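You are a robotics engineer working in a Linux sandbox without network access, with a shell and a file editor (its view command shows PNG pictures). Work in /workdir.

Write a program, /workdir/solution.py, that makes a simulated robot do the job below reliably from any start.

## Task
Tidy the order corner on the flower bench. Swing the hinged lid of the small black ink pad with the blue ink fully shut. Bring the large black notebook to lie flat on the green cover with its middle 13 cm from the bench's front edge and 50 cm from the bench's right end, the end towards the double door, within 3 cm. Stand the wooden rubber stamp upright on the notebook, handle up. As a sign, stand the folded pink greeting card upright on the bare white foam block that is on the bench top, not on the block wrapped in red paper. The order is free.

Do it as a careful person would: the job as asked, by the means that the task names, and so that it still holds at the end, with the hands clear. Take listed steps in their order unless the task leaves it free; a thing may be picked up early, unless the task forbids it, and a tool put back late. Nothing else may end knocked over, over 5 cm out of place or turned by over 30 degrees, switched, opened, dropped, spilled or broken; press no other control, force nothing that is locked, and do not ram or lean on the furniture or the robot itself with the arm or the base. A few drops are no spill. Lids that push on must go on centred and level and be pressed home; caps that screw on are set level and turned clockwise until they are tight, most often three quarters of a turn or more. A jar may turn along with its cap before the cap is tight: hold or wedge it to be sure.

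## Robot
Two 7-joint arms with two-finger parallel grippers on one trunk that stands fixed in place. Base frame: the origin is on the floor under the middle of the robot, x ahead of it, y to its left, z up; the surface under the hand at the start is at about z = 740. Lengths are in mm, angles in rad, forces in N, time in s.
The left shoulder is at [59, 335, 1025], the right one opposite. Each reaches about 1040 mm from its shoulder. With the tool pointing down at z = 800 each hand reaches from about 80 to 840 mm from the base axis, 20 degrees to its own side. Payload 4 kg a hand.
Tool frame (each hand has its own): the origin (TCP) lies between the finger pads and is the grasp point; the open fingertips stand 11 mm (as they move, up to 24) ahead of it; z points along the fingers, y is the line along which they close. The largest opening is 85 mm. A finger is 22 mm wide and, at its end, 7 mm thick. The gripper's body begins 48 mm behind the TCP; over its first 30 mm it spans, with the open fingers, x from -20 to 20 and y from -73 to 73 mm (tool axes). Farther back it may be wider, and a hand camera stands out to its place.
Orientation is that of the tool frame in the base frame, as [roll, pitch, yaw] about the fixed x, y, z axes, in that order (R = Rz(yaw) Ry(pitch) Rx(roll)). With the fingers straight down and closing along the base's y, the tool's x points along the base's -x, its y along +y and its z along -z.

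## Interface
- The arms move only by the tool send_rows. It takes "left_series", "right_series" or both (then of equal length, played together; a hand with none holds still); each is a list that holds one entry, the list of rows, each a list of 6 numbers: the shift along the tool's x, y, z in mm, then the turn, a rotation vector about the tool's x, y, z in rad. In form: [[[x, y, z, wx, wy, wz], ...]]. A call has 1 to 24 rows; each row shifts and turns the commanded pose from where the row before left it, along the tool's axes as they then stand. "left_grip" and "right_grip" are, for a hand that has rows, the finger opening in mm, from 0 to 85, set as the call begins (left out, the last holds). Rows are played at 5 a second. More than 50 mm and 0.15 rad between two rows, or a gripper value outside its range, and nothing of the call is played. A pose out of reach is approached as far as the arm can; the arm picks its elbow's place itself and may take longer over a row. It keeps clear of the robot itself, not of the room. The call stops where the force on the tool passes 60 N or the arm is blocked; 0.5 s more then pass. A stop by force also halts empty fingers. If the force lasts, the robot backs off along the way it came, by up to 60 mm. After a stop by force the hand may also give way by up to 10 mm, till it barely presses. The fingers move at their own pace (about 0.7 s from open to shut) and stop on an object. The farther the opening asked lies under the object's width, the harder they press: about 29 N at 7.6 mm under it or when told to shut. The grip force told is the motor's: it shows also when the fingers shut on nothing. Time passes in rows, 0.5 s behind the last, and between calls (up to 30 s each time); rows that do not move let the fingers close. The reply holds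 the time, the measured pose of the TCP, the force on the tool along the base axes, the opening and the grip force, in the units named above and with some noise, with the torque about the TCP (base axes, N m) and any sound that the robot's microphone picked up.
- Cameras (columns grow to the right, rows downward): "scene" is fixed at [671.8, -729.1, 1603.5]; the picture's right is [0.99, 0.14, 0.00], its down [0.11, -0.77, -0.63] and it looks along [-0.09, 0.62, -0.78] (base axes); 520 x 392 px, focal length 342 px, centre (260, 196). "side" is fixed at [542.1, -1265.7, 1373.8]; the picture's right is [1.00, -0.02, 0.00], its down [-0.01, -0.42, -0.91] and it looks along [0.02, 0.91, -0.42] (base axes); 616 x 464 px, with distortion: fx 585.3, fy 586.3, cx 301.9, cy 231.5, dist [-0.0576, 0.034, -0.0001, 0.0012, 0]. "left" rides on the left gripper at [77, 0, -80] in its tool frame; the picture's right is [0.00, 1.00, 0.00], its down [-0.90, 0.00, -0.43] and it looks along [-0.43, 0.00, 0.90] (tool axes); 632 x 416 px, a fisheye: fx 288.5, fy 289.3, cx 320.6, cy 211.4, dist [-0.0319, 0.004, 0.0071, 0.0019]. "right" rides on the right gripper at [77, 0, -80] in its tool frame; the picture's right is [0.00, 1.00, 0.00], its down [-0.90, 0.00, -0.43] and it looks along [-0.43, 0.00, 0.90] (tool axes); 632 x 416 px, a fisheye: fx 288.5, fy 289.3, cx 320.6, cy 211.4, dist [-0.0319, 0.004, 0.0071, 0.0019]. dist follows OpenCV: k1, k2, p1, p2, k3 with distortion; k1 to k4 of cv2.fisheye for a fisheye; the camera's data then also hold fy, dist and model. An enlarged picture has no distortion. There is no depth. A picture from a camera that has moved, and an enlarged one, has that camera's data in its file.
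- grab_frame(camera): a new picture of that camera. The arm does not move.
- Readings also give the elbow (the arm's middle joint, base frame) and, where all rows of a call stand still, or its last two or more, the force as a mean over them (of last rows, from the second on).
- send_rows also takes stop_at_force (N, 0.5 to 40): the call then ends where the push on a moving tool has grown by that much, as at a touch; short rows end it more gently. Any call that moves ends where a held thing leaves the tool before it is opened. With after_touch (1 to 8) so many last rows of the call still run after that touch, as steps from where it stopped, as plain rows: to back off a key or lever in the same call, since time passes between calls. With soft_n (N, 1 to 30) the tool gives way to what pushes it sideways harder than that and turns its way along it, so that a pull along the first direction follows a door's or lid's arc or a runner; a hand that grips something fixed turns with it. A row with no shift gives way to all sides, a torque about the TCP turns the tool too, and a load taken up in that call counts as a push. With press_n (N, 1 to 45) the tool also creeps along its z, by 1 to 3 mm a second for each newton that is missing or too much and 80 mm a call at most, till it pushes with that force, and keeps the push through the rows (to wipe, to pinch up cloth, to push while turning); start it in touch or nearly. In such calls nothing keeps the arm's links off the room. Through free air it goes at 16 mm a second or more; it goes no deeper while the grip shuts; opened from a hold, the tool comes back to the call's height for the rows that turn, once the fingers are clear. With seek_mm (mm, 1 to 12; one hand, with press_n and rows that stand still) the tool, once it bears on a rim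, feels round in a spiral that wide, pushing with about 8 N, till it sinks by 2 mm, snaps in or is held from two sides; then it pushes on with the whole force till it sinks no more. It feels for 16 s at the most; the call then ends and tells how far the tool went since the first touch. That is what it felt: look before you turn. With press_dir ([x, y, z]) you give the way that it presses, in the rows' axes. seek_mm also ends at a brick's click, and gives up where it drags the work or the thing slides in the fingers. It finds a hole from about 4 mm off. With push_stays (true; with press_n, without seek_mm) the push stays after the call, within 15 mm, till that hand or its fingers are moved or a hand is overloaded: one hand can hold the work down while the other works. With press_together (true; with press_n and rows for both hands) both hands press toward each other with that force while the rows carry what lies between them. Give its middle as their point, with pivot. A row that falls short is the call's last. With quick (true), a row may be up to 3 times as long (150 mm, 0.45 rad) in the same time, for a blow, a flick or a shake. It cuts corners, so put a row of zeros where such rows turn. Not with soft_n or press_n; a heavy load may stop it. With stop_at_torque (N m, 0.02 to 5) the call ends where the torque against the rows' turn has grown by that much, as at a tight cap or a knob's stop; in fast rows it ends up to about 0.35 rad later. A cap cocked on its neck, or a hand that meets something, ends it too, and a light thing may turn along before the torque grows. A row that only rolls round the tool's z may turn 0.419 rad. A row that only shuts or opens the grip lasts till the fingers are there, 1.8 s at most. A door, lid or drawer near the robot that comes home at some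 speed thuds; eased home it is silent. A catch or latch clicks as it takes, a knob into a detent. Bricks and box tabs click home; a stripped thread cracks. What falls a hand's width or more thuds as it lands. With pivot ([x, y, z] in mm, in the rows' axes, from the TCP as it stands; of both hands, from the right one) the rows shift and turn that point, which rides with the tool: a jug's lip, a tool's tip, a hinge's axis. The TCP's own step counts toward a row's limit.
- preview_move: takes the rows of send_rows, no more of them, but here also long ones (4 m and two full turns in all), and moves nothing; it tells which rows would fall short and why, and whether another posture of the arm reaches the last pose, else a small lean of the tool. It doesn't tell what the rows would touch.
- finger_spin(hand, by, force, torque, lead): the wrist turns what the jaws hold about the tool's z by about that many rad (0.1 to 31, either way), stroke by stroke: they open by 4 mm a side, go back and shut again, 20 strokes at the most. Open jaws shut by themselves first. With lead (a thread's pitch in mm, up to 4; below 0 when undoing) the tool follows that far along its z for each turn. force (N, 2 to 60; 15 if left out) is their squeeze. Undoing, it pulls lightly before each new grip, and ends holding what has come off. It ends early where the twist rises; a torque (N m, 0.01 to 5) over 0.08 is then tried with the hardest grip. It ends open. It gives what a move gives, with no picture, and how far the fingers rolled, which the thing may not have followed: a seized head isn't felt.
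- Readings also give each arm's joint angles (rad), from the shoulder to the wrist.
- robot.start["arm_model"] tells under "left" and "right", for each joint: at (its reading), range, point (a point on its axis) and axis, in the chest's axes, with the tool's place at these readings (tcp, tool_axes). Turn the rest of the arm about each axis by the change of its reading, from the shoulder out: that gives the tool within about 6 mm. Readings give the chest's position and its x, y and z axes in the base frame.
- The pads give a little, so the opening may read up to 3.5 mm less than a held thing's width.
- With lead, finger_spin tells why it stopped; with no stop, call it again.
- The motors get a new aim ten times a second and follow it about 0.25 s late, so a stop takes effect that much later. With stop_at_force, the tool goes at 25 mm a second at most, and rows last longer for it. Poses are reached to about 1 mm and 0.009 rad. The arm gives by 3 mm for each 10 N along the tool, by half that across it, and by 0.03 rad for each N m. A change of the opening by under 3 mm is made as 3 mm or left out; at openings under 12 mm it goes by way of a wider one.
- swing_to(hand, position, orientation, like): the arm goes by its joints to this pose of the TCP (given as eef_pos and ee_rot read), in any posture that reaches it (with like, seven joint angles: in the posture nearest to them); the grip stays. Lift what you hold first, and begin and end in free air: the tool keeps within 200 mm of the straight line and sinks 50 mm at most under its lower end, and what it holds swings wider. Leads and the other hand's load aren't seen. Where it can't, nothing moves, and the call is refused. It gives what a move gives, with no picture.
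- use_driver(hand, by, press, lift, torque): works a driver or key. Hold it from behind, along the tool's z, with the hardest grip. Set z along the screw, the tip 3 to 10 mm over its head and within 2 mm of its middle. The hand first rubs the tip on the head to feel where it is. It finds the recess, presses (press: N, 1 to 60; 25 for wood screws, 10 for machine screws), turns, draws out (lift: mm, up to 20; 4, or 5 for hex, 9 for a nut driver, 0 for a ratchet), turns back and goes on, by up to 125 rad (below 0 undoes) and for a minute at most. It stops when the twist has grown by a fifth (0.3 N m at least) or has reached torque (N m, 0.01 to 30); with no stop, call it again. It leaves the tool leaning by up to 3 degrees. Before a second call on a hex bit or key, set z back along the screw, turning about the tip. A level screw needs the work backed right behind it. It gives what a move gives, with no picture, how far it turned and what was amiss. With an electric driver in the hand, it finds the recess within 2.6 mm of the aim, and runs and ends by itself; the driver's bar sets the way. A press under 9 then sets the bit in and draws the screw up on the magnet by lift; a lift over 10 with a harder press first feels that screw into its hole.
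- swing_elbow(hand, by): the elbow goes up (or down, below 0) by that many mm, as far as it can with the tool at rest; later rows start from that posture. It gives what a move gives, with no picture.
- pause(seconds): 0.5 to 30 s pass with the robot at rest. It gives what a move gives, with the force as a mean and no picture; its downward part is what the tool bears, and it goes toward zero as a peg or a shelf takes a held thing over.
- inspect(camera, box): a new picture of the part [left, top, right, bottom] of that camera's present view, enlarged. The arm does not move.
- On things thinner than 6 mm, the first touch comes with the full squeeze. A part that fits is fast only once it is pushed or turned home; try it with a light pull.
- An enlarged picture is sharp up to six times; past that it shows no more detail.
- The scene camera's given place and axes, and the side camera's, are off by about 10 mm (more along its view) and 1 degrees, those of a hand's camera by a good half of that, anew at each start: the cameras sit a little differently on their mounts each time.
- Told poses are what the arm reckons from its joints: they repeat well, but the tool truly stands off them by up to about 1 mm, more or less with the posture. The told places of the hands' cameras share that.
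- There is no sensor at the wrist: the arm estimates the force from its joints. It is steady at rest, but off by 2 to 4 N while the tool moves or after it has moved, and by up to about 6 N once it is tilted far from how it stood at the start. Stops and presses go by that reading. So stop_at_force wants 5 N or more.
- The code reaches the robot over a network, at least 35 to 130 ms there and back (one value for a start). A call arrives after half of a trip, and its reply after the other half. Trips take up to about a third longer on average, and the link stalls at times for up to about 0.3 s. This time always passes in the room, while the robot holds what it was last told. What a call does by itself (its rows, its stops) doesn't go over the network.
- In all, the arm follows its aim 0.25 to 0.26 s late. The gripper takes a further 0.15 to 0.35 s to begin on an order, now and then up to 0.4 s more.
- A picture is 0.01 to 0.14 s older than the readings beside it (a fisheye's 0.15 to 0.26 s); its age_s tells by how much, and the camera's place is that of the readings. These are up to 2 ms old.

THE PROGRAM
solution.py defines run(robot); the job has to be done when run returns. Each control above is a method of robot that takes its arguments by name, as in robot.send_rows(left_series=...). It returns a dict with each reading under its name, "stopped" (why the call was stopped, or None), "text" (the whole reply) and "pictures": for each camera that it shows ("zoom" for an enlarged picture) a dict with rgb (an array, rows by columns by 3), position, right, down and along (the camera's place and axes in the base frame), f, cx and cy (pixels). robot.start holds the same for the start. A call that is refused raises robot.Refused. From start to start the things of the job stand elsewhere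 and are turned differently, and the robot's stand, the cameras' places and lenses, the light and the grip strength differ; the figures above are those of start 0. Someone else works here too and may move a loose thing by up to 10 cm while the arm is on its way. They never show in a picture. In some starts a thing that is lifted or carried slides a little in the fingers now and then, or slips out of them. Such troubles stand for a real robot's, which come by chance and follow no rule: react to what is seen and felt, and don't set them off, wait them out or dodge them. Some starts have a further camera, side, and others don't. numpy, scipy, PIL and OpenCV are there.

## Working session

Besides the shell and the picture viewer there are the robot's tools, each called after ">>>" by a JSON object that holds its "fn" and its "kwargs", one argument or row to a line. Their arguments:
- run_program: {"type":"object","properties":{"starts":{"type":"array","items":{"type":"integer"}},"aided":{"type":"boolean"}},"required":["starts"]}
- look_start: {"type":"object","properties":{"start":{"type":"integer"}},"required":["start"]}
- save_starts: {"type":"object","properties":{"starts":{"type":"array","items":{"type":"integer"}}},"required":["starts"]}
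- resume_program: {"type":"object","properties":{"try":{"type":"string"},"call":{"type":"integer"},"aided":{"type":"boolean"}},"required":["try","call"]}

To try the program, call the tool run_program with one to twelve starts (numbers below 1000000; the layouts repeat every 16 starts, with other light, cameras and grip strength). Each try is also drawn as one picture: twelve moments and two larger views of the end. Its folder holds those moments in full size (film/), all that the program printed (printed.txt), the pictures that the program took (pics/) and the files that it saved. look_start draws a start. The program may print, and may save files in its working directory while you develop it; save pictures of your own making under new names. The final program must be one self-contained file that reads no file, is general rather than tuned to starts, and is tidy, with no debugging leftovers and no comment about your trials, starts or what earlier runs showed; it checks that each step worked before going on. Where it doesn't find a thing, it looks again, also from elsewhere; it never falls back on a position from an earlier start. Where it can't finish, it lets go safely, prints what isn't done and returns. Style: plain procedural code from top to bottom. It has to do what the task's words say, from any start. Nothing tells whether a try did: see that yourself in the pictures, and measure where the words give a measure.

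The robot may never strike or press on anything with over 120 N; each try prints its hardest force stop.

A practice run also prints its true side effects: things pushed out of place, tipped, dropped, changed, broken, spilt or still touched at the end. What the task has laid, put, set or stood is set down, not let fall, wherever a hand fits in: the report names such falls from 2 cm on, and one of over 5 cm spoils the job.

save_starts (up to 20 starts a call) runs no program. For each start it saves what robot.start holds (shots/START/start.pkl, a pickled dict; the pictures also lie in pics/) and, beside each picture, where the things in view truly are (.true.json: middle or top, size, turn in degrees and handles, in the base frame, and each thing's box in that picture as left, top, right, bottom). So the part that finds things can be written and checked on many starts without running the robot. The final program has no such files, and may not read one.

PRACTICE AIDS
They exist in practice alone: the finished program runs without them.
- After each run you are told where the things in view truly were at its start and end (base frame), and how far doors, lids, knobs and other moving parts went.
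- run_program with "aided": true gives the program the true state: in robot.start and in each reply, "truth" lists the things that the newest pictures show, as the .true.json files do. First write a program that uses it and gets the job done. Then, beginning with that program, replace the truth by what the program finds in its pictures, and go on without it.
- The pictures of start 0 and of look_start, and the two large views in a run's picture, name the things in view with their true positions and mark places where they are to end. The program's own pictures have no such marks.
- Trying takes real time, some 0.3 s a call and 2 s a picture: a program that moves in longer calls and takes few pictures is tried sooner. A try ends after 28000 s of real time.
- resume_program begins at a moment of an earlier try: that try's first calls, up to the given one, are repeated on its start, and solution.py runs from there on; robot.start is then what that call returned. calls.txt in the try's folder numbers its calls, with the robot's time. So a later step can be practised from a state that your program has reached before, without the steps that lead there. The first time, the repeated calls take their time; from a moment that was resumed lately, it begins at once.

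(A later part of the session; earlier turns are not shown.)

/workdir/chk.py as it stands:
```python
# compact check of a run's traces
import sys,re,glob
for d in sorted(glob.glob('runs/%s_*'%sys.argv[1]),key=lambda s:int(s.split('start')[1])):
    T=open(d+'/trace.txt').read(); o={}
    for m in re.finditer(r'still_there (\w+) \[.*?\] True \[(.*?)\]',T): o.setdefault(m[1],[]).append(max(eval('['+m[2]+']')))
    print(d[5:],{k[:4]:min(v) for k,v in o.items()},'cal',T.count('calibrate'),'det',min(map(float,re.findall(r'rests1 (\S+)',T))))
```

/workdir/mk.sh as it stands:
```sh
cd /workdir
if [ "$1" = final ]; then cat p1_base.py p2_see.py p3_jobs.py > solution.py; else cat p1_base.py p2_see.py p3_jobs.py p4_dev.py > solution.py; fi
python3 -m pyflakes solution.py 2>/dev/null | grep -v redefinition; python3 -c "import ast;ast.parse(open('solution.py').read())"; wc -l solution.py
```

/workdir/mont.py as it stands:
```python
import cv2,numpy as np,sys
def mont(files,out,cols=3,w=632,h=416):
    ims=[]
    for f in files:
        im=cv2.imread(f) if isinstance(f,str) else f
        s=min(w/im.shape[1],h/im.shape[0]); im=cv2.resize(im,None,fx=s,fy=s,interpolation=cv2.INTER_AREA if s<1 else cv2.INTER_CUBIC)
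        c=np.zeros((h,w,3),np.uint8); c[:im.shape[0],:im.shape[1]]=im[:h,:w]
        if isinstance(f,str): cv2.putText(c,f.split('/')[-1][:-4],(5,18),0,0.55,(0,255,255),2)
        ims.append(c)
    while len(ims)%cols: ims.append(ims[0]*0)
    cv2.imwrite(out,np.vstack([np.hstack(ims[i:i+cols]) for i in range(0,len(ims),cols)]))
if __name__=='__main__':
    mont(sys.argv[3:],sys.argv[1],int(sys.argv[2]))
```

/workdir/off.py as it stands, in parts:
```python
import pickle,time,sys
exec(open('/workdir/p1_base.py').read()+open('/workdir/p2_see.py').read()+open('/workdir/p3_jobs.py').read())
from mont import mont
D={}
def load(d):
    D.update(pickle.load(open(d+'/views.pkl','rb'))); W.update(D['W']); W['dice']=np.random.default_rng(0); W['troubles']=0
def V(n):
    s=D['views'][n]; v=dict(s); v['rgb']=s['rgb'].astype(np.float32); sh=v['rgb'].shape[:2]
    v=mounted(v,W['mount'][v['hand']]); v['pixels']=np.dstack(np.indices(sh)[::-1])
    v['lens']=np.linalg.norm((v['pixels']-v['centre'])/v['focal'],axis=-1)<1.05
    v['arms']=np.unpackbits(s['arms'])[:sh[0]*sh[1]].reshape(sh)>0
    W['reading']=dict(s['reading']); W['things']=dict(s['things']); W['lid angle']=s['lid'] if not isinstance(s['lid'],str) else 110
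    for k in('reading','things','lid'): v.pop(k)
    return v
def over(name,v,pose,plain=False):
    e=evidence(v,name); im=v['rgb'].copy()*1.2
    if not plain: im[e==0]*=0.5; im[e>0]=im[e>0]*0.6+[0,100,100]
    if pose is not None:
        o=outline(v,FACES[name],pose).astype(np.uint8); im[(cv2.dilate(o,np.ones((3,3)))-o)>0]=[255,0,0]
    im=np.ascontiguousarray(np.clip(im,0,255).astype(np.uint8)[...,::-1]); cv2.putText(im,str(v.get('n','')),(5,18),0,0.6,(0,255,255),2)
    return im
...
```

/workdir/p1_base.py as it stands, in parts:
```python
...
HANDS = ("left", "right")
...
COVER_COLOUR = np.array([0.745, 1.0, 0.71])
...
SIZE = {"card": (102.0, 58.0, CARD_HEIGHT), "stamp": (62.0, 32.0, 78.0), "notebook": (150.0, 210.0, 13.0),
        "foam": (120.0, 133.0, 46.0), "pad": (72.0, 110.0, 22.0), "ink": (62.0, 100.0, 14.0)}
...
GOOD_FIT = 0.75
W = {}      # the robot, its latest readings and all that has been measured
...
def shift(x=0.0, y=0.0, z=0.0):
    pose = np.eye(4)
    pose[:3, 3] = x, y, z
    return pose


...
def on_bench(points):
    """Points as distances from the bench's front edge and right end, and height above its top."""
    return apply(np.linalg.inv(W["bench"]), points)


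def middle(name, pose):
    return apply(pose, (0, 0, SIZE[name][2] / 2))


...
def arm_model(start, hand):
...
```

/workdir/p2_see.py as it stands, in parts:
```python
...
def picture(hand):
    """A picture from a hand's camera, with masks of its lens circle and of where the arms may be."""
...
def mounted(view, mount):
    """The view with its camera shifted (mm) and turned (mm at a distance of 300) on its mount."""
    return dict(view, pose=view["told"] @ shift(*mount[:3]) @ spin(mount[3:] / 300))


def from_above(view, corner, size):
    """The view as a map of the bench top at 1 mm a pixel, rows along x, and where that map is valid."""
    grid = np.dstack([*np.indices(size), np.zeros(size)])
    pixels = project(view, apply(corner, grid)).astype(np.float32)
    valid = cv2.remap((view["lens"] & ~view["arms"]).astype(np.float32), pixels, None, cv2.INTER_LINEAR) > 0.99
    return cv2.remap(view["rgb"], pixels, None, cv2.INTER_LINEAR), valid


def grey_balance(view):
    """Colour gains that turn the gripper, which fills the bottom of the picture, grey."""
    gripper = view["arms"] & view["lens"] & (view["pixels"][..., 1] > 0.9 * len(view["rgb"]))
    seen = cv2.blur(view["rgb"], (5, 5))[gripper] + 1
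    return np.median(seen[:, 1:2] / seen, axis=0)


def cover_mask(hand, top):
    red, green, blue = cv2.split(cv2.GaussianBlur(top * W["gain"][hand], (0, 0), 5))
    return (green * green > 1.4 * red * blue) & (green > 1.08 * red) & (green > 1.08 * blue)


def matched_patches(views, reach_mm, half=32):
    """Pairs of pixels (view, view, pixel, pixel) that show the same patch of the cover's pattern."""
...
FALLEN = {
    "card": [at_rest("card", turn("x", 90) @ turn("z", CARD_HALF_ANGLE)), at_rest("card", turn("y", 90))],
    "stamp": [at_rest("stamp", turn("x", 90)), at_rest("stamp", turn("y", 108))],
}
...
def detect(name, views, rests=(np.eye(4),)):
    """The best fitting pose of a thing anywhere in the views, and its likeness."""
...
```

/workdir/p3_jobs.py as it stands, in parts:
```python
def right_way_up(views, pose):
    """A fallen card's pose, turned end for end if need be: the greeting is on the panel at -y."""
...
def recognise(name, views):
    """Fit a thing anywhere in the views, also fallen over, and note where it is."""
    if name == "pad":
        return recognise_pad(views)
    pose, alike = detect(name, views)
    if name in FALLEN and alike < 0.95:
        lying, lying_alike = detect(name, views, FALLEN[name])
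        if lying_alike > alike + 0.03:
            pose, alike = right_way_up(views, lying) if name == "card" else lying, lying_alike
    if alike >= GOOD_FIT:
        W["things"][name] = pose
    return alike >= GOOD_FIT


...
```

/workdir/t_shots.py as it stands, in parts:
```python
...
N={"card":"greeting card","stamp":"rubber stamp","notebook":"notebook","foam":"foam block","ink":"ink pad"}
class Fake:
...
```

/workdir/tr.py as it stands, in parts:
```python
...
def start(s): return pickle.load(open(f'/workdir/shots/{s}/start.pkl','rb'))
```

```bash
cd /workdir && cat shots2.txt
```

```text
bench 216 like [1. 1. 1.] err [15. 25. 37.] val [0. 0. 0. 0.]
    [('1096', '-', 1.0, 37, 0), ('1102', '-', 1.0, 29, 0), ('1062', '-', 1.0, 28, 0), ('1050', '-', 1.0, 28, 0), ('10', '-', 1.0, 28, 0), ('1104', '-', 1.0, 28, 0)]
card 204 like [0.86 0.99 1.  ] err [ 7. 18. 66.] val [0.09 0.19 0.64 1.  ]
    [('1024', 'l', 1.0, 65, 57), ('1168', 'l', 1.0, 56, 66), ('1072', 'l', 1.0, 51, 70), ('1115', 'l', 0.86, 6, 51), ('1011', 'l', 1.0, 23, 54), ('1094', 'l', 1.0, 22, 76)]
stamp 217 like [0.34 0.89 0.99] err [  7.  16. 113.] val [0.26 0.36 0.6  0.93]
    [('1054', 'r', 0.37, 112, 57), ('1085', 'l', 0.34, 91, 66), ('1079', 'r', 0.75, 13, 89), ('1018', 'l', 0.87, 19, 63), ('1053', 'r', 0.82, 9, 53), ('1146', 'l', 0.82, 8, 83)]
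notebook 411 like [0.87 0.96 1.  ] err [ 7. 16. 23.] val [0.21 0.23 0.3  0.52]
    [('1157', 'l', 0.87, 5, 68), ('1073', 'l', 0.89, 7, 64), ('1122', 'l', 0.91, 11, 47), ('1143', 'r', 0.96, 20, 54), ('1147', 'l', 0.91, 9, 66), ('1037', 'l', 0.92, 10, 58)]
foam 213 like [0.98 0.99 1.  ] err [ 8. 18. 26.] val [0.78 0.87 0.96 1.11]
    [('1165', 'l', 1.0, 25, 62), ('1091', 'l', 1.0, 24, 59), ('1002', 'l', 1.0, 23, 52), ('1011', 'l', 0.99, 21, 54), ('14', 'l', 1.0, 22, 57), ('1097', 'r', 1.0, 22, 52)]
ink 384 like [0.96 1.   1.  ] err [ 7. 16. 29.] val [0.45 0.5  0.61 0.81]
    [('1085', 'l', 1.0, 29, 66), ('1023', 'l', 1.0, 27, 59), ('1158', 'l', 1.0, 24, 56), ('1096', 'l', 1.0, 23, 65), ('1152', 'l', 1.0, 23, 72), ('1171', 'l', 1.0, 20, 67)]
fallen card 204 like [0.   0.04 0.15] err [ 56.  96. 126.] val [0.5  0.69 0.85 1.  ]
    [('1013', 'l', 0.17, 125, 57), ('1125', 'l', 0.18, 115, 69), ('1074', 'l', 0.16, 101, 61), ('1072', 'l', 0.05, 77, 70), ('1056', 'l', 0.15, 97, 49), ('1122', 'l', 0.13, 93, 47)]
fallen stamp 217 like [-0.58 -0.04  0.  ] err [ 17.  36. 538.] val [0.53 0.86 0.97 1.  ]
    [('1178', 'l', -0.02, 538, 69), ('1085', 'l', -0.58, 239, 66), ('1199', 'r', 0.12, 269, 65), ('1054', 'r', -0.15, 94, 57), ('1034', 'l', -0.04, 50, 69), ('1018', 'l', -0.03, 45, 63)]
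bench turn [-0.9  0.   0.9] [[-10. -22.]
 [  9.  10.]
 [ 21.  33.]]
```

```bash
cd /workdir && cat > t_shot2.py <<'E'
from t_shots import *
ims=[]
for a in sys.argv[1:]:
    d,h,name=a.split(':'); d='shots/'+d; h={'l':'left','r':'right'}[h]
    st=pickle.load(open(d+'/start.pkl','rb'))
    W.clear(); W.update({"robot":Fake(st),"reading":dict(st),"things":{},"gain":{},"lid angle":0,"arm":{h:arm_model(st,h) for h in HANDS},"mount":{h:np.zeros(6) for h in HANDS}})
    T={t['name']:t for c in('scene','left','right') for t in (lambda j:j if isinstance(j,list) else j['things'])(json.load(open(d+f'/pics/000_{c}.true.json')))}
    c=T['green bench cover']['top']; W['bench']=shift(c[0]-130,c[1]-456,740)
    v=picture(h); W['gain'][h]=grey_balance(v); v['n']=a
    top,valid=from_above(v,W['bench'],(300,900)); m=cv2.erode((cover_mask(h,top)&valid).astype(np.uint8),np.ones((21,21)))>0
    C=cv2.blur(top,(21,21))[m]; W['gain'][h]=(COVER_COLOUR/np.median(C/C[:,1:2],axis=0)).astype(np.float32)
    p,l=detect(name,[v]); p2,l2=detect(name,[v],FALLEN[name]); print(a,round(l,2),on_bench(p[:3,3]).round(),round(l2,2),on_bench(middle(name,p2)).round(),on_bench(T[N[name]]['centre']).round())
    ims.append(over(name,v,p2))
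mont(ims,'v/a.png',3)
E
OMP_NUM_THREADS=1 python3 t_shot2.py 1178:l:stamp 1085:l:stamp 1054:r:stamp
```

```text
1178:l:stamp 0.84 [ 42. 326.   0.] 0.87 [ -4. 853.  21.] [ 42. 317.  39.]
1085:l:stamp 0.34 [318. 240.   0.] 0.92 [309. 405.  33.] [258. 171.  39.]
1054:r:stamp 0.37 [ 18. 346.   0.] 0.53 [ 19. 328. -20.] [ 34. 235.  39.]
```

View /workdir/v/a.png

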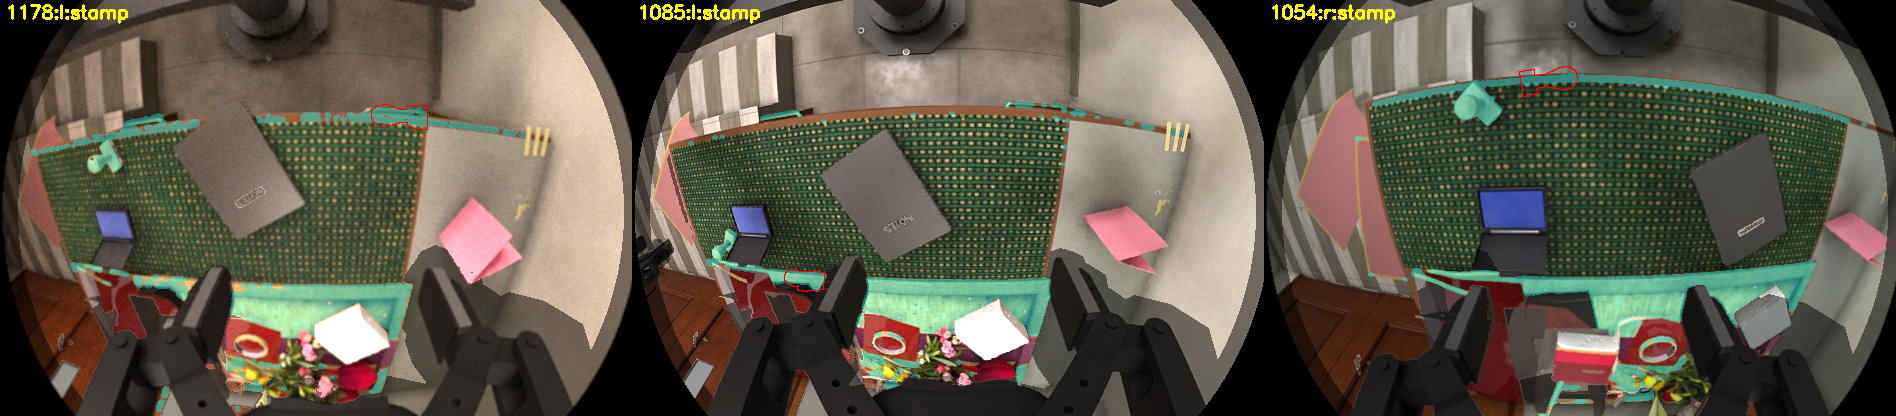

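```bash
cd /workdir && python3 - <<'E'
s=open('p3_jobs.py').read()
s=s.replace('''        if lying_alike > alike + 0.03:
            pose, alike = right_way_up(views, lying) if name == "card" else lying, lying_alike
''','''        better = lying_alike > alike + 0.03
        if better and (alike < GOOD_FIT or np.linalg.norm(middle(name, lying) - middle(name, pose)) < SIZE[name][2]):
            pose, alike = right_way_up(views, lying) if name == "card" else lying, lying_alike
''')
open('p3_jobs.py','w').write(s)
E
time OMP_NUM_THREADS=1 timeout 570 python3 t_like.py old/p2_see_021.py 020,021 card,stamp,foam,notebook,pad
```

```text
card 536 old [0.76 0.82 0.98] new [0.76 0.82 0.98] worse: [('020_start217', 35, 0.96, 0.96), ('020_start211', 18, 0.98, 0.98), ('020_start211', 19, 0.99, 0.99), ('020_start211', 20, 0.98, 0.98)]
foam 117 old [0.85 0.92 1.  ] new [0.85 0.92 1.  ] worse: [('020_start218', 39, 0.96, 0.96), ('021_start231', 35, 1.0, 1.0), ('021_start231', 71, 1.0, 1.0), ('020_start217', 35, 1.0, 1.0)]
ink 138 old [1. 1. 1.] new [1. 1. 1.] worse: [('020_start200', 10, 1.0, 1.0), ('020_start200', 11, 1.0, 1.0), ('020_start200', 12, 1.0, 1.0), ('020_start200', 13, 1.0, 1.0)]
notebook 300 old [0.77 0.81 0.99] new [0.77 0.81 0.99] worse: [('020_start218', 76, 0.98, 0.98), ('021_start226', 68, 1.0, 1.0), ('020_start200', 43, 0.95, 0.95), ('020_start200', 45, 0.93, 0.93)]
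pad 46 old [0.89 0.89 0.94] new [0.89 0.89 0.94] worse: [('020_start200', 16, 0.96, 0.96), ('020_start200', 76, 0.93, 0.93), ('020_start211', 16, 0.93, 0.93), ('020_start211', 72, 0.89, 0.89)]
stamp 404 old [0.64 0.73 0.96] new [0.64 0.73 0.96] worse: [('020_start200', 44, 1.0, 1.0), ('020_start200', 52, 0.99, 0.99), ('020_start200', 60, 0.97, 0.97), ('020_start200', 61, 0.99, 0.99)]
real	2m9.894s
user	3m56.182s
sys	0m7.217s
```

```bash
cd /workdir && sh mk.sh
```

```text
1398 solution.py
```

>>> {"fn": "run_program", "kwargs": {
  "starts": [225,210,234,235,236,237,238,239,240,241,242,243]
}}

```text
start 225: the program ran to its end; ended at 344 s after 206 calls; force stops 0; side effects: none; picture: runs/028_start225/film.png
truly, at the start (base frame, mm): ink pad lid middle [636.0, -260.0, 788.0], turned to 110.2 degrees (shut 0.0, open 150.0); notebook middle [515.0, 41.0, 746.0], turned -60.0 degrees; green bench cover top [512.0, -74.0, 740.0], turned -90.0 degrees; rubber stamp middle [416.0, -221.0, 779.0], turned -23.0 degrees; greeting card middle [458.0, 361.0, 814.0], turned -50.0 degrees; foam block middle [859.0, 276.0, 763.0], turned -54.0 degrees; ink pad middle [580.0, -260.0, 747.0], turned 0.0 degrees
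truly, at the end (base frame, mm): ink pad lid middle [579.0, -260.0, 760.0], turned to -0.0 degrees (shut 0.0, open 150.0); notebook middle [513.0, -26.0, 746.0], turned -58.0 degrees; green bench cover top [512.0, -74.0, 740.0], turned -90.0 degrees; rubber stamp middle [514.0, -28.0, 792.0], turned -17.0 degrees; greeting card middle [861.0, 263.0, 860.0], turned -159.0 degrees; foam block middle [860.0, 277.0, 763.0], turned -54.0 degrees; ink pad middle [579.0, -260.0, 747.0], turned 0.0 degrees; strip of tape middle [396.0, 606.0, 740.0], its own corners [[366.0, 609.0, 740.0], [367.0, 597.0, 740.0], [427.0, 603.0, 740.0], [425.0, 615.0, 740.0]], 100% lying open
truly, parts that move: ink pad lid turns from 0 (shut) to 150 (open) degrees: 110.2 at the start, -0 to 110.2 on the way, -0 at the end; tool drawer slides from 0 (shut) to 300 (open) mm: 0 at the start, 0 to 0 on the way, 0 at the end; ribbon drawer slides from 0 (shut) to 300 (open) mm: 0 at the start, 0 to 0 on the way, 0 at the end
All done.
t=344 calls=206 pictures=72

start 210: the program ran to its end; ended at 356 s after 210 calls; force stops 0; side effects: none; picture: runs/028_start210/film.png
truly, at the start (base frame, mm): ink pad lid middle [586.0, -310.0, 788.0], turned to 110.2 degrees (shut 0.0, open 150.0); notebook middle [437.0, 53.0, 746.0], turned -60.0 degrees; green bench cover top [462.0, -124.0, 740.0], turned -90.0 degrees; rubber stamp middle [482.0, -516.0, 779.0], turned -144.0 degrees; greeting card middle [484.0, 317.0, 814.0], turned -163.0 degrees; foam block middle [809.0, 226.0, 763.0], turned -54.0 degrees; ink pad middle [530.0, -310.0, 747.0], turned 0.0 degrees; gold wrapping sheet middle [737.0, -423.0, 747.0], its own corners [[649.0, -351.0, 750.0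], [665.0, -512.0, 740.0], [824.0, -498.0, 740.0], [810.0, -334.0, 740.0]], 100% lying open; black paper offcut middle [757.0, -247.0, 744.0], its own corners [[683.0, -190.0, 756.0], [700.0, -305.0, 751.0], [825.0, -329.0, 741.0], [819.0, -165.0, 740.0]], 100% lying open
truly, at the end (base frame, mm): ink pad lid middle [529.0, -310.0, 760.0], turned to -0.0 degrees (shut 0.0, open 150.0); notebook middle [456.0, -75.0, 746.0], turned -60.0 degrees; green bench cover top [462.0, -124.0, 740.0], turned -90.0 degrees; rubber stamp middle [458.0, -75.0, 792.0], turned -134.0 degrees; greeting card middle [802.0, 218.0, 860.0], turned 146.0 degrees; foam block middle [809.0, 226.0, 763.0], turned -54.0 degrees; ink pad middle [530.0, -310.0, 747.0], turned 0.0 degrees
truly, parts that move: ink pad lid turns from 0 (shut) to 150 (open) degrees: 110.2 at the start, -0 to 110.2 on the way, -0 at the end
All done.
t=356 calls=210 pictures=76

start 234: the program ran to its end; ended at 389 s after 234 calls; force stops 0; side effects: none; picture: runs/028_start234/film.png
truly, at the start (base frame, mm): ink pad lid middle [636.0, -260.0, 788.0], turned to 110.2 degrees (shut 0.0, open 150.0); notebook middle [475.0, 61.0, 746.0], turned -60.0 degrees; green bench cover top [512.0, -74.0, 740.0], turned -90.0 degrees; rubber stamp middle [424.0, -213.0, 779.0], turned -156.0 degrees; greeting card middle [558.0, 470.0, 814.0], turned 115.0 degrees; foam block middle [859.0, 276.0, 763.0], turned -54.0 degrees; ink pad middle [580.0, -260.0, 747.0], turned 0.0 degrees; black paper offcut middle [807.0, -197.0, 744.0], its own corners [[733.0, -140.0, 756.0], [750.0, -255.0, 751.0], [875.0, -279.0, 741.0], [869.0, -115.0, 740.0]], 100% lying open; gold wrapping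 sheet middle [787.0, -373.0, 747.0], its own corners [[699.0, -301.0, 750.0], [715.0, -462.0, 740.0], [874.0, -448.0, 740.0], [860.0, -284.0, 740.0]], 100% lying open; short maroon offcut middle [836.0, -209.0, 742.0], its own corners [[795.0, -181.0, 742.0], [780.0, -256.0, 748.0], [891.0, -284.0, 741.0], [878.0, -115.0, 740.0]], 100% lying open
truly, at the end (base frame, mm): ink pad lid middle [578.0, -260.0, 760.0], turned to -0.0 degrees (shut 0.0, open 150.0); notebook middle [513.0, -29.0, 746.0], turned -55.0 degrees; green bench cover top [512.0, -74.0, 740.0], turned -90.0 degrees; rubber stamp middle [515.0, -31.0, 792.0], turned -138.0 degrees; greeting card middle [847.0, 272.0, 860.0], turned 125.0 degrees; foam block middle [859.0, 276.0, 763.0], turned -54.0 degrees; ink pad middle [579.0, -260.0, 747.0], turned 0.0 degrees; strip of tape middle [396.0, 606.0, 740.0], its own corners [[366.0, 609.0, 740.0], [367.0, 597.0, 740.0], [427.0, 603.0, 740.0], [425.0, 615.0, 740.0]], 100% lying open
truly, parts that move: ink pad lid turns from 0 (shut) to 150 (open) degrees: 110.2 at the start, -0 to 110.2 on the way, -0 at the end; tool drawer slides from 0 (shut) to 300 (open) mm: 0 at the start, 0 to 0 on the way, 0 at the end; ribbon drawer slides from 0 (shut) to 300 (open) mm: 0 at the start, 0 to 0 on the way, 0 at the end
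lay_notebook: the notebook is not where it was
All done.
t=388 calls=234 pictures=80

start 235: the program ran to its end; ended at 368 s after 212 calls; force stops 0; side effects: none; picture: runs/028_start235/film.png
truly, at the start (base frame, mm): ink pad lid middle [636.0, -260.0, 788.0], turned to 110.2 degrees (shut 0.0, open 150.0); notebook middle [524.0, 85.0, 746.0], turned -60.0 degrees; green bench cover top [512.0, -74.0, 740.0], turned -90.0 degrees; rubber stamp middle [540.0, -472.0, 779.0], turned 22.0 degrees; greeting card middle [430.0, 353.0, 814.0], turned -103.0 degrees; foam block middle [859.0, 276.0, 763.0], turned -54.0 degrees; ink pad middle [580.0, -260.0, 747.0], turned 0.0 degrees; gold wrapping sheet middle [787.0, -373.0, 747.0], its own corners [[699.0, -301.0, 750.0], [715.0, -462.0, 740.0], [874.0, -448.0, 740.0], [860.0, -284.0, 740.0]], 100% lying open; tool drawer middle [575.0, -198.0, 617.0], slid to 0.0 (shut 0.0, open 300.0)
truly, at the end (base frame, mm): ink pad lid middle [579.0, -260.0, 760.0], turned to -0.0 degrees (shut 0.0, open 150.0); notebook middle [513.0, -20.0, 746.0], turned -54.0 degrees; green bench cover top [512.0, -74.0, 740.0], turned -90.0 degrees; rubber stamp middle [518.0, -26.0, 792.0], turned 37.0 degrees; greeting card middle [857.0, 266.0, 860.0], turned 166.0 degrees; foam block middle [859.0, 276.0, 763.0], turned -54.0 degrees; ink pad middle [580.0, -260.0, 747.0], turned 0.0 degrees; strip of tape middle [396.0, 606.0, 740.0], its own corners [[366.0, 609.0, 740.0], [367.0, 597.0, 740.0], [427.0, 603.0, 740.0], [425.0, 615.0, 740.0]], 100% lying open
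truly, parts that move: ink pad lid turns from 0 (shut) to 150 (open) degrees: 110.2 at the start, -0 to 110.2 on the way, -0 at the end; tool drawer slides from 0 (shut) to 300 (open) mm: 0 at the start, 0 to 0 on the way, 0 at the end; ribbon drawer slides from 0 (shut) to 300 (open) mm: 0 at the start, 0 to 0 on the way, 0 at the end
All done.
t=368 calls=212 pictures=76

start 236: the program ran to its end; ended at 478 s after 274 calls; force stops 0; side effects: none; picture: runs/028_start236/film.png
truly, at the start (base frame, mm): ink pad lid middle [636.0, -260.0, 788.0], turned to 110.2 degrees (shut 0.0, open 150.0); notebook middle [586.0, -58.0, 746.0], turned -60.0 degrees; green bench cover top [512.0, -74.0, 740.0], turned -90.0 degrees; rubber stamp middle [632.0, -484.0, 779.0], turned 113.0 degrees; greeting card middle [446.0, 219.0, 814.0], turned -134.0 degrees; foam block middle [859.0, 276.0, 763.0], turned -54.0 degrees; ink pad middle [580.0, -260.0, 747.0], turned 0.0 degrees; tool drawer middle [575.0, -198.0, 617.0], slid to 0.0 (shut 0.0, open 300.0); gold wrapping sheet middle [787.0, -373.0, 747.0], its own corners [[699.0, -301.0, 750.0], [715.0, -462.0, 740.0], [874.0, -448.0, 740.0], [860.0, -284.0, 740.0]], 100% lying open; black paper offcut middle [807.0, -197.0, 744.0], its own corners [[733.0, -140.0, 756.0], [750.0, -255.0, 751.0], [875.0, -279.0, 741.0], [869.0, -115.0, 740.0]], 100% lying open
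truly, at the end (base frame, mm): ink pad lid middle [578.0, -260.0, 760.0], turned to -0.0 degrees (shut 0.0, open 150.0); notebook middle [509.0, -30.0, 746.0], turned -61.0 degrees; green bench cover top [512.0, -74.0, 740.0], turned -90.0 degrees; rubber stamp middle [511.0, -32.0, 792.0], turned 118.0 degrees; greeting card middle [851.0, 267.0, 860.0], turned 156.0 degrees; foam block middle [859.0, 276.0, 763.0], turned -54.0 degrees; ink pad middle [579.0, -260.0, 747.0], turned 0.0 degrees
truly, parts that move: ink pad lid turns from 0 (shut) to 150 (open) degrees: 110.2 at the start, -0 to 110.2 on the way, -0 at the end; tool drawer slides from 0 (shut) to 300 (open) mm: 0 at the start, 0 to 0 on the way, 0 at the end; ribbon drawer slides from 0 (shut) to 300 (open) mm: 0 at the start, 0 to 0 on the way, 0 at the end
lay_notebook: the notebook is not where it was
stand_stamp: the right hand was stopped: stopped in row 8 (right hand): the held thing left the tool; the commanded pose is now the measured one
All done.
t=478 calls=274 pictures=96

start 237: the program ran to its end; ended at 438 s after 248 calls; force stops 0; side effects: none; picture: runs/028_start237/film.png
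truly, at the start (base frame, mm): ink pad lid middle [636.0, -260.0, 788.0], turned to 110.2 degrees (shut 0.0, open 150.0); notebook middle [538.0, 69.0, 746.0], turned -60.0 degrees; green bench cover top [512.0, -74.0, 740.0], turned -90.0 degrees; rubber stamp middle [640.0, -359.0, 779.0], turned 146.0 degrees; greeting card middle [562.0, 493.0, 814.0], turned 71.0 degrees; foam block middle [859.0, 276.0, 763.0], turned -54.0 degrees; ink pad middle [580.0, -260.0, 747.0], turned 0.0 degrees
truly, at the end (base frame, mm): ink pad lid middle [578.0, -260.0, 760.0], turned to -0.0 degrees (shut 0.0, open 150.0); notebook middle [509.0, -32.0, 746.0], turned -59.0 degrees; green bench cover top [512.0, -74.0, 740.0], turned -90.0 degrees; rubber stamp middle [513.0, -32.0, 792.0], turned 137.0 degrees; greeting card middle [853.0, 266.0, 860.0], turned 155.0 degrees; foam block middle [859.0, 276.0, 763.0], turned -54.0 degrees; ink pad middle [579.0, -260.0, 747.0], turned 0.0 degrees
truly, parts that move: ink pad lid turns from 0 (shut) to 150 (open) degrees: 110.2 at the start, -0 to 110.2 on the way, -0 at the end; tool drawer slides from 0 (shut) to 300 (open) mm: 0 at the start, 0 to 0 on the way, 0 at the end; ribbon drawer slides from 0 (shut) to 300 (open) mm: 0 at the start, 0 to 0 on the way, 0 at the end
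All done.
t=438 calls=248 pictures=90

start 238: the program ran to its end; ended at 471 s after 243 calls; force stops 0; side effects: none; picture: runs/028_start238/film.png
truly, at the start (base frame, mm): ink pad lid middle [586.0, -260.0, 788.0], turned to 110.2 degrees (shut 0.0, open 150.0); notebook middle [520.0, 132.0, 746.0], turned -60.0 degrees; green bench cover top [462.0, -74.0, 740.0], turned -90.0 degrees; rubber stamp middle [366.0, -295.0, 779.0], turned 41.0 degrees; greeting card middle [557.0, 433.0, 814.0], turned 75.0 degrees; foam block middle [809.0, 276.0, 763.0], turned -54.0 degrees; ink pad middle [530.0, -260.0, 747.0], turned 0.0 degrees; gold wrapping sheet middle [737.0, -373.0, 747.0], its own corners [[649.0, -301.0, 750.0], [665.0, -462.0, 740.0], [824.0, -448.0, 740.0], [810.0, -284.0, 740.0]], 100% lying open; black paper offcut middle [757.0, -197.0, 744.0], its own corners [[683.0, -140.0, 756.0], [700.0, -255.0, 751.0], [825.0, -279.0, 741.0], [819.0, -115.0, 740.0]], 100% lying open; tool drawer middle [525.0, -198.0, 617.0], slid to 0.0 (shut 0.0, open 300.0); short maroon offcut middle [786.0, -209.0, 742.0], its own corners [[745.0, -181.0, 742.0], [730.0, -256.0, 748.0], [841.0, -284.0, 741.0], [828.0, -115.0, 740.0]], 100% lying open; bright blossom spray middle [885.0, 169.0, 766.0], turned -90.0 degrees; ribbon drawer middle [525.0, 345.0, 617.0], slid to 0.0 (shut 0.0, open 300.0)
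truly, at the end (base frame, mm): ink pad lid middle [529.0, -260.0, 760.0], turned to -0.0 degrees (shut 0.0, open 150.0); notebook middle [460.0, -29.0, 746.0], turned -49.0 degrees; green bench cover top [462.0, -74.0, 740.0], turned -90.0 degrees; rubber stamp middle [464.0, -34.0, 792.0], turned 30.0 degrees; greeting card middle [797.0, 273.0, 860.0], turned 124.0 degrees; foam block middle [810.0, 276.0, 763.0], turned -54.0 degrees; ink pad middle [530.0, -260.0, 747.0], turned 0.0 degrees
truly, parts that move: ink pad lid turns from 0 (shut) to 150 (open) degrees: 110.2 at the start, -0 to 110.2 on the way, -0 at the end; tool drawer slides from 0 (shut) to 300 (open) mm: 0 at the start, 0 to 0 on the way, 0 at the end; ribbon drawer slides from 0 (shut) to 300 (open) mm: 0 at the start, 0 to 0 on the way, 0 at the end
survey: the right camera could not be calibrated
All done.
t=471 calls=243 pictures=82

start 239: the program ran to its end; ended at 356 s after 208 calls; force stops 0; side effects: none; picture: runs/028_start239/film.png
truly, at the start (base frame, mm): ink pad lid middle [636.0, -310.0, 788.0], turned to 110.2 degrees (shut 0.0, open 150.0); notebook middle [553.0, 106.0, 746.0], turned -60.0 degrees; green bench cover top [512.0, -124.0, 740.0], turned -90.0 degrees; rubber stamp middle [550.0, -439.0, 779.0], turned -156.0 degrees; greeting card middle [432.0, 323.0, 814.0], turned -62.0 degrees; foam block middle [859.0, 226.0, 763.0], turned -54.0 degrees; ink pad middle [580.0, -310.0, 747.0], turned 0.0 degrees; ribbon drawer middle [575.0, 295.0, 617.0], slid to 0.0 (shut 0.0, open 300.0)
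truly, at the end (base frame, mm): ink pad lid middle [579.0, -310.0, 760.0], turned to -0.0 degrees (shut 0.0, open 150.0); notebook middle [508.0, -76.0, 746.0], turned -46.0 degrees; green bench cover top [512.0, -124.0, 740.0], turned -90.0 degrees; rubber stamp middle [508.0, -75.0, 792.0], turned -145.0 degrees; greeting card middle [860.0, 213.0, 860.0], turned -171.0 degrees; foam block middle [859.0, 226.0, 763.0], turned -54.0 degrees; ink pad middle [579.0, -310.0, 747.0], turned 0.0 degrees
truly, parts that move: ink pad lid turns from 0 (shut) to 150 (open) degrees: 110.2 at the start, -0 to 110.2 on the way, -0 at the end; ribbon drawer slides from 0 (shut) to 300 (open) mm: 0 at the start, 0 to 0 on the way, 0 at the end; tool drawer slides from 0 (shut) to 300 (open) mm: 0 at the start, 0 to 0 on the way, 0 at the end
All done.
t=356 calls=208 pictures=74

start 240: the program ran to its end; ended at 479 s after 282 calls; force stops 0; side effects: none; picture: runs/028_start240/film.png
truly, at the start (base frame, mm): ink pad lid middle [636.0, -260.0, 788.0], turned to 110.2 degrees (shut 0.0, open 150.0); notebook middle [485.0, 197.0, 746.0], turned -60.0 degrees; green bench cover top [512.0, -74.0, 740.0], turned -90.0 degrees; rubber stamp middle [636.0, -507.0, 779.0], turned -19.0 degrees; greeting card middle [633.0, 514.0, 814.0], turned 17.0 degrees; foam block middle [859.0, 276.0, 763.0], turned -54.0 degrees; ink pad middle [580.0, -260.0, 747.0], turned 0.0 degrees
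truly, at the end (base frame, mm): ink pad lid middle [579.0, -260.0, 760.0], turned to -0.0 degrees (shut 0.0, open 150.0); notebook middle [511.0, -30.0, 746.0], turned -28.0 degrees; green bench cover top [512.0, -74.0, 740.0], turned -90.0 degrees; rubber stamp middle [514.0, -30.0, 792.0], turned -6.0 degrees; greeting card middle [853.0, 266.0, 860.0], turned 154.0 degrees; foam block middle [859.0, 276.0, 763.0], turned -54.0 degrees; ink pad middle [579.0, -260.0, 747.0], turned 0.0 degrees; strip of tape middle [396.0, 606.0, 740.0], its own corners [[366.0, 609.0, 740.0], [367.0, 597.0, 740.0], [427.0, 603.0, 740.0], [425.0, 615.0, 740.0]], 100% lying open
truly, parts that move: ink pad lid turns from 0 (shut) to 150 (open) degrees: 110.2 at the start, -0 to 110.2 on the way, -0 at the end; tool drawer slides from 0 (shut) to 300 (open) mm: 0 at the start, 0 to 0 on the way, 0 at the end; ribbon drawer slides from 0 (shut) to 300 (open) mm: 0 at the start, 0 to 0 on the way, 0 at the end
All done.
t=479 calls=282 pictures=100

start 241: the program ran to its end; ended at 352 s after 207 calls; force stops 0; side effects: none; picture: runs/028_start241/film.png
truly, at the start (base frame, mm): ink pad lid middle [636.0, -260.0, 788.0], turned to 110.2 degrees (shut 0.0, open 150.0); notebook middle [515.0, 41.0, 746.0], turned -60.0 degrees; green bench cover top [512.0, -74.0, 740.0], turned -90.0 degrees; rubber stamp middle [416.0, -221.0, 779.0], turned -23.0 degrees; greeting card middle [458.0, 361.0, 814.0], turned -50.0 degrees; foam block middle [859.0, 276.0, 763.0], turned -54.0 degrees; ink pad middle [580.0, -260.0, 747.0], turned 0.0 degrees
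truly, at the end (base frame, mm): ink pad lid middle [579.0, -260.0, 760.0], turned to -0.0 degrees (shut 0.0, open 150.0); notebook middle [511.0, -26.0, 746.0], turned -56.0 degrees; green bench cover top [512.0, -74.0, 740.0], turned -90.0 degrees; rubber stamp middle [513.0, -27.0, 792.0], turned -19.0 degrees; greeting card middle [864.0, 266.0, 860.0], turned -159.0 degrees; foam block middle [860.0, 277.0, 763.0], turned -54.0 degrees; ink pad middle [580.0, -260.0, 747.0], turned 0.0 degrees; strip of tape middle [396.0, 606.0, 740.0], its own corners [[366.0, 609.0, 740.0], [367.0, 597.0, 740.0], [427.0, 603.0, 740.0], [425.0, 615.0, 740.0]], 100% lying open
truly, parts that move: ink pad lid turns from 0 (shut) to 150 (open) degrees: 110.2 at the start, -0 to 110.2 on the way, -0 at the end; tool drawer slides from 0 (shut) to 300 (open) mm: 0 at the start, 0 to 0 on the way, 0 at the end; ribbon drawer slides from 0 (shut) to 300 (open) mm: 0 at the start, 0 to 0 on the way, 0 at the end
All done.
t=352 calls=207 pictures=74

start 242: the program ran to its end; ended at 390 s after 213 calls; force stops 0; side effects: none; picture: runs/028_start242/film.png
truly, at the start (base frame, mm): ink pad lid middle [586.0, -310.0, 788.0], turned to 110.2 degrees (shut 0.0, open 150.0); notebook middle [437.0, 53.0, 746.0], turned -60.0 degrees; green bench cover top [462.0, -124.0, 740.0], turned -90.0 degrees; rubber stamp middle [482.0, -516.0, 779.0], turned -144.0 degrees; greeting card middle [484.0, 317.0, 814.0], turned -163.0 degrees; foam block middle [809.0, 226.0, 763.0], turned -54.0 degrees; ink pad middle [530.0, -310.0, 747.0], turned 0.0 degrees; bright blossom spray middle [885.0, 119.0, 766.0], turned -90.0 degrees; gold wrapping sheet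 middle [737.0, -423.0, 747.0], its own corners [[649.0, -351.0, 750.0], [665.0, -512.0, 740.0], [824.0, -498.0, 740.0], [810.0, -334.0, 740.0]], 100% lying open; black paper offcut middle [757.0, -247.0, 744.0], its own corners [[683.0, -190.0, 756.0], [700.0, -305.0, 751.0], [825.0, -329.0, 741.0], [819.0, -165.0, 740.0]], 100% lying open
truly, at the end (base frame, mm): ink pad lid middle [529.0, -310.0, 760.0], turned to -0.0 degrees (shut 0.0, open 150.0); notebook middle [460.0, -72.0, 746.0], turned -49.0 degrees; green bench cover top [462.0, -124.0, 740.0], turned -90.0 degrees; rubber stamp middle [461.0, -70.0, 792.0], turned -134.0 degrees; greeting card middle [800.0, 219.0, 860.0], turned 147.0 degrees; foam block middle [809.0, 226.0, 763.0], turned -54.0 degrees; ink pad middle [530.0, -310.0, 747.0], turned 0.0 degrees
truly, parts that move: ink pad lid turns from 0 (shut) to 150 (open) degrees: 110.2 at the start, -0 to 110.2 on the way, -0 at the end
All done.
t=390 calls=213 pictures=76

start 243: the program ran to its end; ended at 391 s after 214 calls; force stops 0; side effects: none; picture: runs/028_start243/film.png
truly, at the start (base frame, mm): ink pad lid middle [686.0, -310.0, 788.0], turned to 110.2 degrees (shut 0.0, open 150.0); notebook middle [532.0, 20.0, 746.0], turned -60.0 degrees; green bench cover top [562.0, -124.0, 740.0], turned -90.0 degrees; rubber stamp middle [707.0, -517.0, 779.0], turned 144.0 degrees; greeting card middle [616.0, 432.0, 814.0], turned 148.0 degrees; foam block middle [909.0, 226.0, 763.0], turned -54.0 degrees; ink pad middle [630.0, -310.0, 747.0], turned 0.0 degrees; tool drawer middle [625.0, -248.0, 617.0], slid to 0.0 (shut 0.0, open 300.0); gold wrapping sheet middle [837.0, -423.0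, 747.0], its own corners [[749.0, -351.0, 750.0], [765.0, -512.0, 740.0], [924.0, -498.0, 740.0], [910.0, -334.0, 740.0]], 100% lying open; black paper offcut middle [857.0, -247.0, 744.0], its own corners [[783.0, -190.0, 756.0], [800.0, -304.0, 751.0], [925.0, -328.0, 741.0], [919.0, -165.0, 740.0]], 100% lying open
truly, at the end (base frame, mm): ink pad lid middle [629.0, -310.0, 760.0], turned to -0.0 degrees (shut 0.0, open 150.0); notebook middle [561.0, -80.0, 746.0], turned -62.0 degrees; green bench cover top [562.0, -124.0, 740.0], turned -90.0 degrees; rubber stamp middle [562.0, -85.0, 792.0], turned 143.0 degrees; greeting card middle [901.0, 219.0, 860.0], turned 138.0 degrees; foam block middle [910.0, 226.0, 763.0], turned -54.0 degrees; ink pad middle [630.0, -310.0, 747.0], turned 0.0 degrees
truly, parts that move: ink pad lid turns from 0 (shut) to 150 (open) degrees: 110.2 at the start, -0 to 110.2 on the way, -0 at the end; tool drawer slides from 0 (shut) to 300 (open) mm: 0 at the start, 0 to 0 on the way, 0 at the end; ribbon drawer slides from 0 (shut) to 300 (open) mm: 0 at the start, 0 to 0 on the way, 0 at the end
All done.
t=391 calls=214 pictures=76
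```

```bash
cd /workdir && grep "calibrate\|bench" runs/028_start238/trace.txt | cut -c1-150; cat > t_cal.py <<'E'
from off import *
load(sys.argv[1]); first=int(sys.argv[2]); h=D['views'][first]['hand']
W['mount'][h]=np.zeros(6); W['gain'][h]=grey_balance(V(int(h=='right')))
vs=[V(i) for i in range(first,first+8)]
for n in (4,6,8):
  mount=np.zeros(6)
  for reach_mm in (28,12,5):
    pairs=matched_patches([mounted(v,mount) for v in vs[:n]],reach_mm)
    if len(pairs)<3: print(n,reach_mm,len(pairs)); break
    for scale in (4,1):
        r=least_squares(mount_misfit,mount,args=(vs[:n],pairs),loss='cauchy',f_scale=scale); mount=r.x
    e=np.hypot(*r.fun[:-6].reshape(-1,2).T)
    print(n,reach_mm,len(pairs),mount.round(1), np.percentile(e,[25,50,80,95]).round(2))
  print({f'{int(i)}-{int(j)}':(int(m.sum()),float(np.median(e[m]).round(1))) for i,j in np.unique(pairs[:,:2],axis=0) for m in [(pairs[:,0]==i)&(pairs[:,1]==j)]})
E
OMP_NUM_THREADS=1 python3 t_cal.py runs/028_start238 2
```

```text
   0.0 #2 rough_bench (343.7 -520.9 740.0 h0 l0) 
  30.4 #17 calibrate right False [0. 0. 0. 0. 0. 0.] [3.0s]
  42.7 #21 calibrate right False [0. 0. 0. 0. 0. 0.] [2.7s]
  57.4 #25 calibrate right False [0. 0. 0. 0. 0. 0.] [4.7s]
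  74.7 #29 calibrate right False [0. 0. 0. 0. 0. 0.] [6.1s]
  87.3 #32 calibrate right False [0. 0. 0. 0. 0. 0.] [9.8s]
  87.3 #34 rough_bench (342.3 -521.6 740.0 h0 l0) 
 139.2 #52 calibrate right True [-5.7 -0.3  1.3 -0.4  2.6  1.7] [2.6s]
 159.9 #64 calibrate left True [-4.6 -1.1 -2.1  1.   0.5  0.5] [2.0s]
 159.9 #64 rough_bench (345.1 -520.5 740.0 h0 l0) [1.5s]
 159.9 #64 measure_bench (331.4 -532.1 740.0 h-0 l0) -0.00 [2.3s]
4 28 333 [-5.9 -0.2  1.8 -0.2  2.6  2.3] [0.66 0.93 1.32 1.47]
4 12 372 [-5.9 -0.2  1.6 -0.2  2.6  2.3] [0.64 0.91 1.29 1.45]
4 5 346 [-5.8 -0.2  1.7 -0.2  2.5  2.3] [0.64 0.9  1.3  1.46]
{'0-1': (49, 0.6), '0-2': (61, 1.3), '0-3': (86, 0.6), '1-2': (46, 0.7), '1-3': (49, 0.8), '2-3': (55, 1.4)}
6 28 790 [-6.4  0.5  3.7  0.5  2.9  2.5] [0.63 1.12 1.78 2.18]
6 12 851 [-6.   0.1  3.5  0.   2.6  2.4] [0.68 1.02 1.73 2.11]
6 5 821 [-6.   0.2  3.6  0.2  2.6  2.4] [0.67 1.05 1.75 2.11]
{'0-1': (51, 1.4), '0-2': (61, 1.8), '0-3': (88, 1.5), '0-4': (61, 1.9), '0-5': (69, 1.8), '1-2': (46, 0.6), '1-3': (51, 0.6), '1-4': (26, 0.6), '1-5': (46, 0.9), '2-3': (56, 0.6), '2-4': (40, 0.4), '2-5': (58, 1.2), '3-4': (53, 0.6), '3-5': (61, 0.7), '4-5': (54, 0.9)}
8 28 1510 [-5.9  1.2  4.9  1.1  2.2  3.6] [0.46 0.82 2.06 2.51]
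8 12 1604 [-5.4  0.7  4.8  0.6  1.8  3.5] [0.45 0.76 2.09 2.51]
8 5 1535 [-5.6  0.9  4.8  0.8  1.9  3.5] [0.47 0.79 2.06 2.48]
{'0-1': (51, 2.1), '0-2': (60, 2.1), '0-3': (88, 2.0), '0-4': (59, 2.2), '0-5': (71, 2.1), '0-6': (66, 2.6), '0-7': (72, 2.1), '1-2': (46, 0.6), '1-3': (50, 0.7), '1-4': (25, 1.1), '1-5': (47, 1.0), '1-6': (46, 1.1), '1-7': (40, 1.0), '2-3': (56, 0.2), '2-4': (38, 0.5), '2-5': (58, 0.7), '2-6': (55, 0.6), '2-7': (47, 0.3), '3-4': (53, 0.6), '3-5': (63, 0.7), '3-6': (63, 0.8), '3-7': (70, 0.5), '4-5': (54, 0.2), '4-6': (40, 0.4), '4-7': (53, 0.2), '5-6': (62, 0.6), '5-7': (53, 0.3), '6-7': (49, 0.5)}
```

```bash
cd /workdir && grep -n -B6 -A16 "TROUBLE the right hand" runs/028_start236/trace.txt | grep -v travel | cut -c1-200; python3 chk.py 028 | tail -14
```

```text
155- 341.7 #187    send_rows right 8 {'stop_at_force': 8} [631.8, -483.2, 793.5] F [-1.2, 0.6, 0.8] gap 60.8  
156- 341.7 #188 still_there stamp [65] True [0.98] (630.6 -483.3 740.0 h114 l0) 
157- 344.0 #189    send_rows right 4 {'right_grip': 0.0} [631.8, -483.3, 793.9] F [-1.4, 0.4, 1.2] gap 31.2  
158- 345.8 #190    send_rows right 6 {} [631.6, -483.1, 812.8] F [-0.3, -0.6, -0.1] gap 31.2  
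159- 345.8 #192 hold_now stamp [66, 67] 0.95 (631.5 -483.8 758.9 h114 l0) slid [ 1.  -0.7 -0. ] 0.0deg 
160- 348.6 #193    send_rows right 12 {} [616.5, -426.9, 813.1] F [0.0, 0.4, 0.9] gap 0.0 STOP stopped in row 8 (right hand): the held thing left the tool; ['stopped in row 8 (right hand): the held th
161: 348.6 #193 !!!! TROUBLE the right hand was stopped: stopped in row 8 (right hand): the held thing left the tool; the commanded pose is now the measured one like 0.95
162- 348.6 #193 attempt stand_stamp -> None [7.0s]
163- 352.5 #195    send_rows right 11 {} [616.9, -427.0, 892.9] F [-1.2, 0.8, 0.7] gap 0.0  
164- 353.9 #196    send_rows right 4 {} [616.9, -426.7, 939.5] F [0.1, 1.3, -0.2] gap 0.0  
165- 353.9 #196 attempt withdraw -> None 
167- 359.8 #200 still_there notebook [68] True [1.0] (509.4 -31.2 740.0 h119 l0) 
169- 363.2 #203 still_there stamp [69] False [0.51] (631.5 -483.8 740.0 h114 l0) 
171- 374.2 #207 detect stamp [69, 70] rests1 0.98 (625.9 -464.4 740.0 h105 l0) [1.5s]
173- 382.0 #210 plan_transfer right stamp 133 ways [4.2s]
174- 388.4 #211    send_rows right 4 {'right_grip': 60.0} [631.3, -386.7, 987.5] F [-3.0, 0.1, 0.8] gap 60.8  
176- 392.2 #213 get_ready stamp right hold [ 0.  0. 54.] z [-0.  0. -1.] x [ 1. -0. -0.] goal (509.4 -31.2 753.0 h115 l0) [4.7s]
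177- 392.2 #214 still_there stamp [71] True [1.0] (626.4 -463.9 740.0 h105 l0) 
028_start210 {'pad': 0.94, 'foam': 0.96, 'card': 0.98, 'note': 0.96, 'stam': 0.98} cal 2 det 0.96
028_start225 {'pad': 0.97, 'foam': 0.99, 'card': 0.97, 'note': 0.97, 'stam': 0.93} cal 2 det 0.98
028_start234 {'pad': 0.93, 'foam': 0.96, 'card': 1.0, 'note': 0.91, 'stam': 0.96} cal 2 det 0.98
028_start235 {'pad': 0.93, 'foam': 1.0, 'card': 0.96, 'note': 0.98, 'stam': 0.96} cal 2 det 0.98
028_start236 {'pad': 0.94, 'foam': 0.99, 'card': 0.97, 'note': 0.97, 'stam': 0.98} cal 2 det 0.98
028_start237 {'pad': 0.91, 'foam': 1.0, 'card': 0.98, 'note': 0.96, 'stam': 0.99} cal 2 det 0.98
028_start238 {'pad': 0.92, 'foam': 0.94, 'card': 0.95, 'note': 0.99, 'stam': 0.92} cal 7 det 0.96
028_start239 {'pad': 0.93, 'foam': 1.0, 'card': 0.95, 'note': 0.92, 'stam': 0.95} cal 2 det 0.97
028_start240 {'pad': 0.92, 'foam': 0.99, 'card': 0.98, 'note': 0.96, 'stam': 0.98} cal 2 det 0.97
028_start241 {'pad': 0.93, 'foam': 1.0, 'card': 0.96, 'note': 0.98, 'stam': 0.95} cal 2 det 0.97
028_start242 {'pad': 0.95, 'foam': 0.94, 'card': 0.99, 'note': 0.93, 'stam': 0.95} cal 2 det 0.95
028_start243 {'pad': 0.91, 'foam': 0.97, 'card': 0.98, 'note': 0.96, 'stam': 0.96} cal 2 det 0.97
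```

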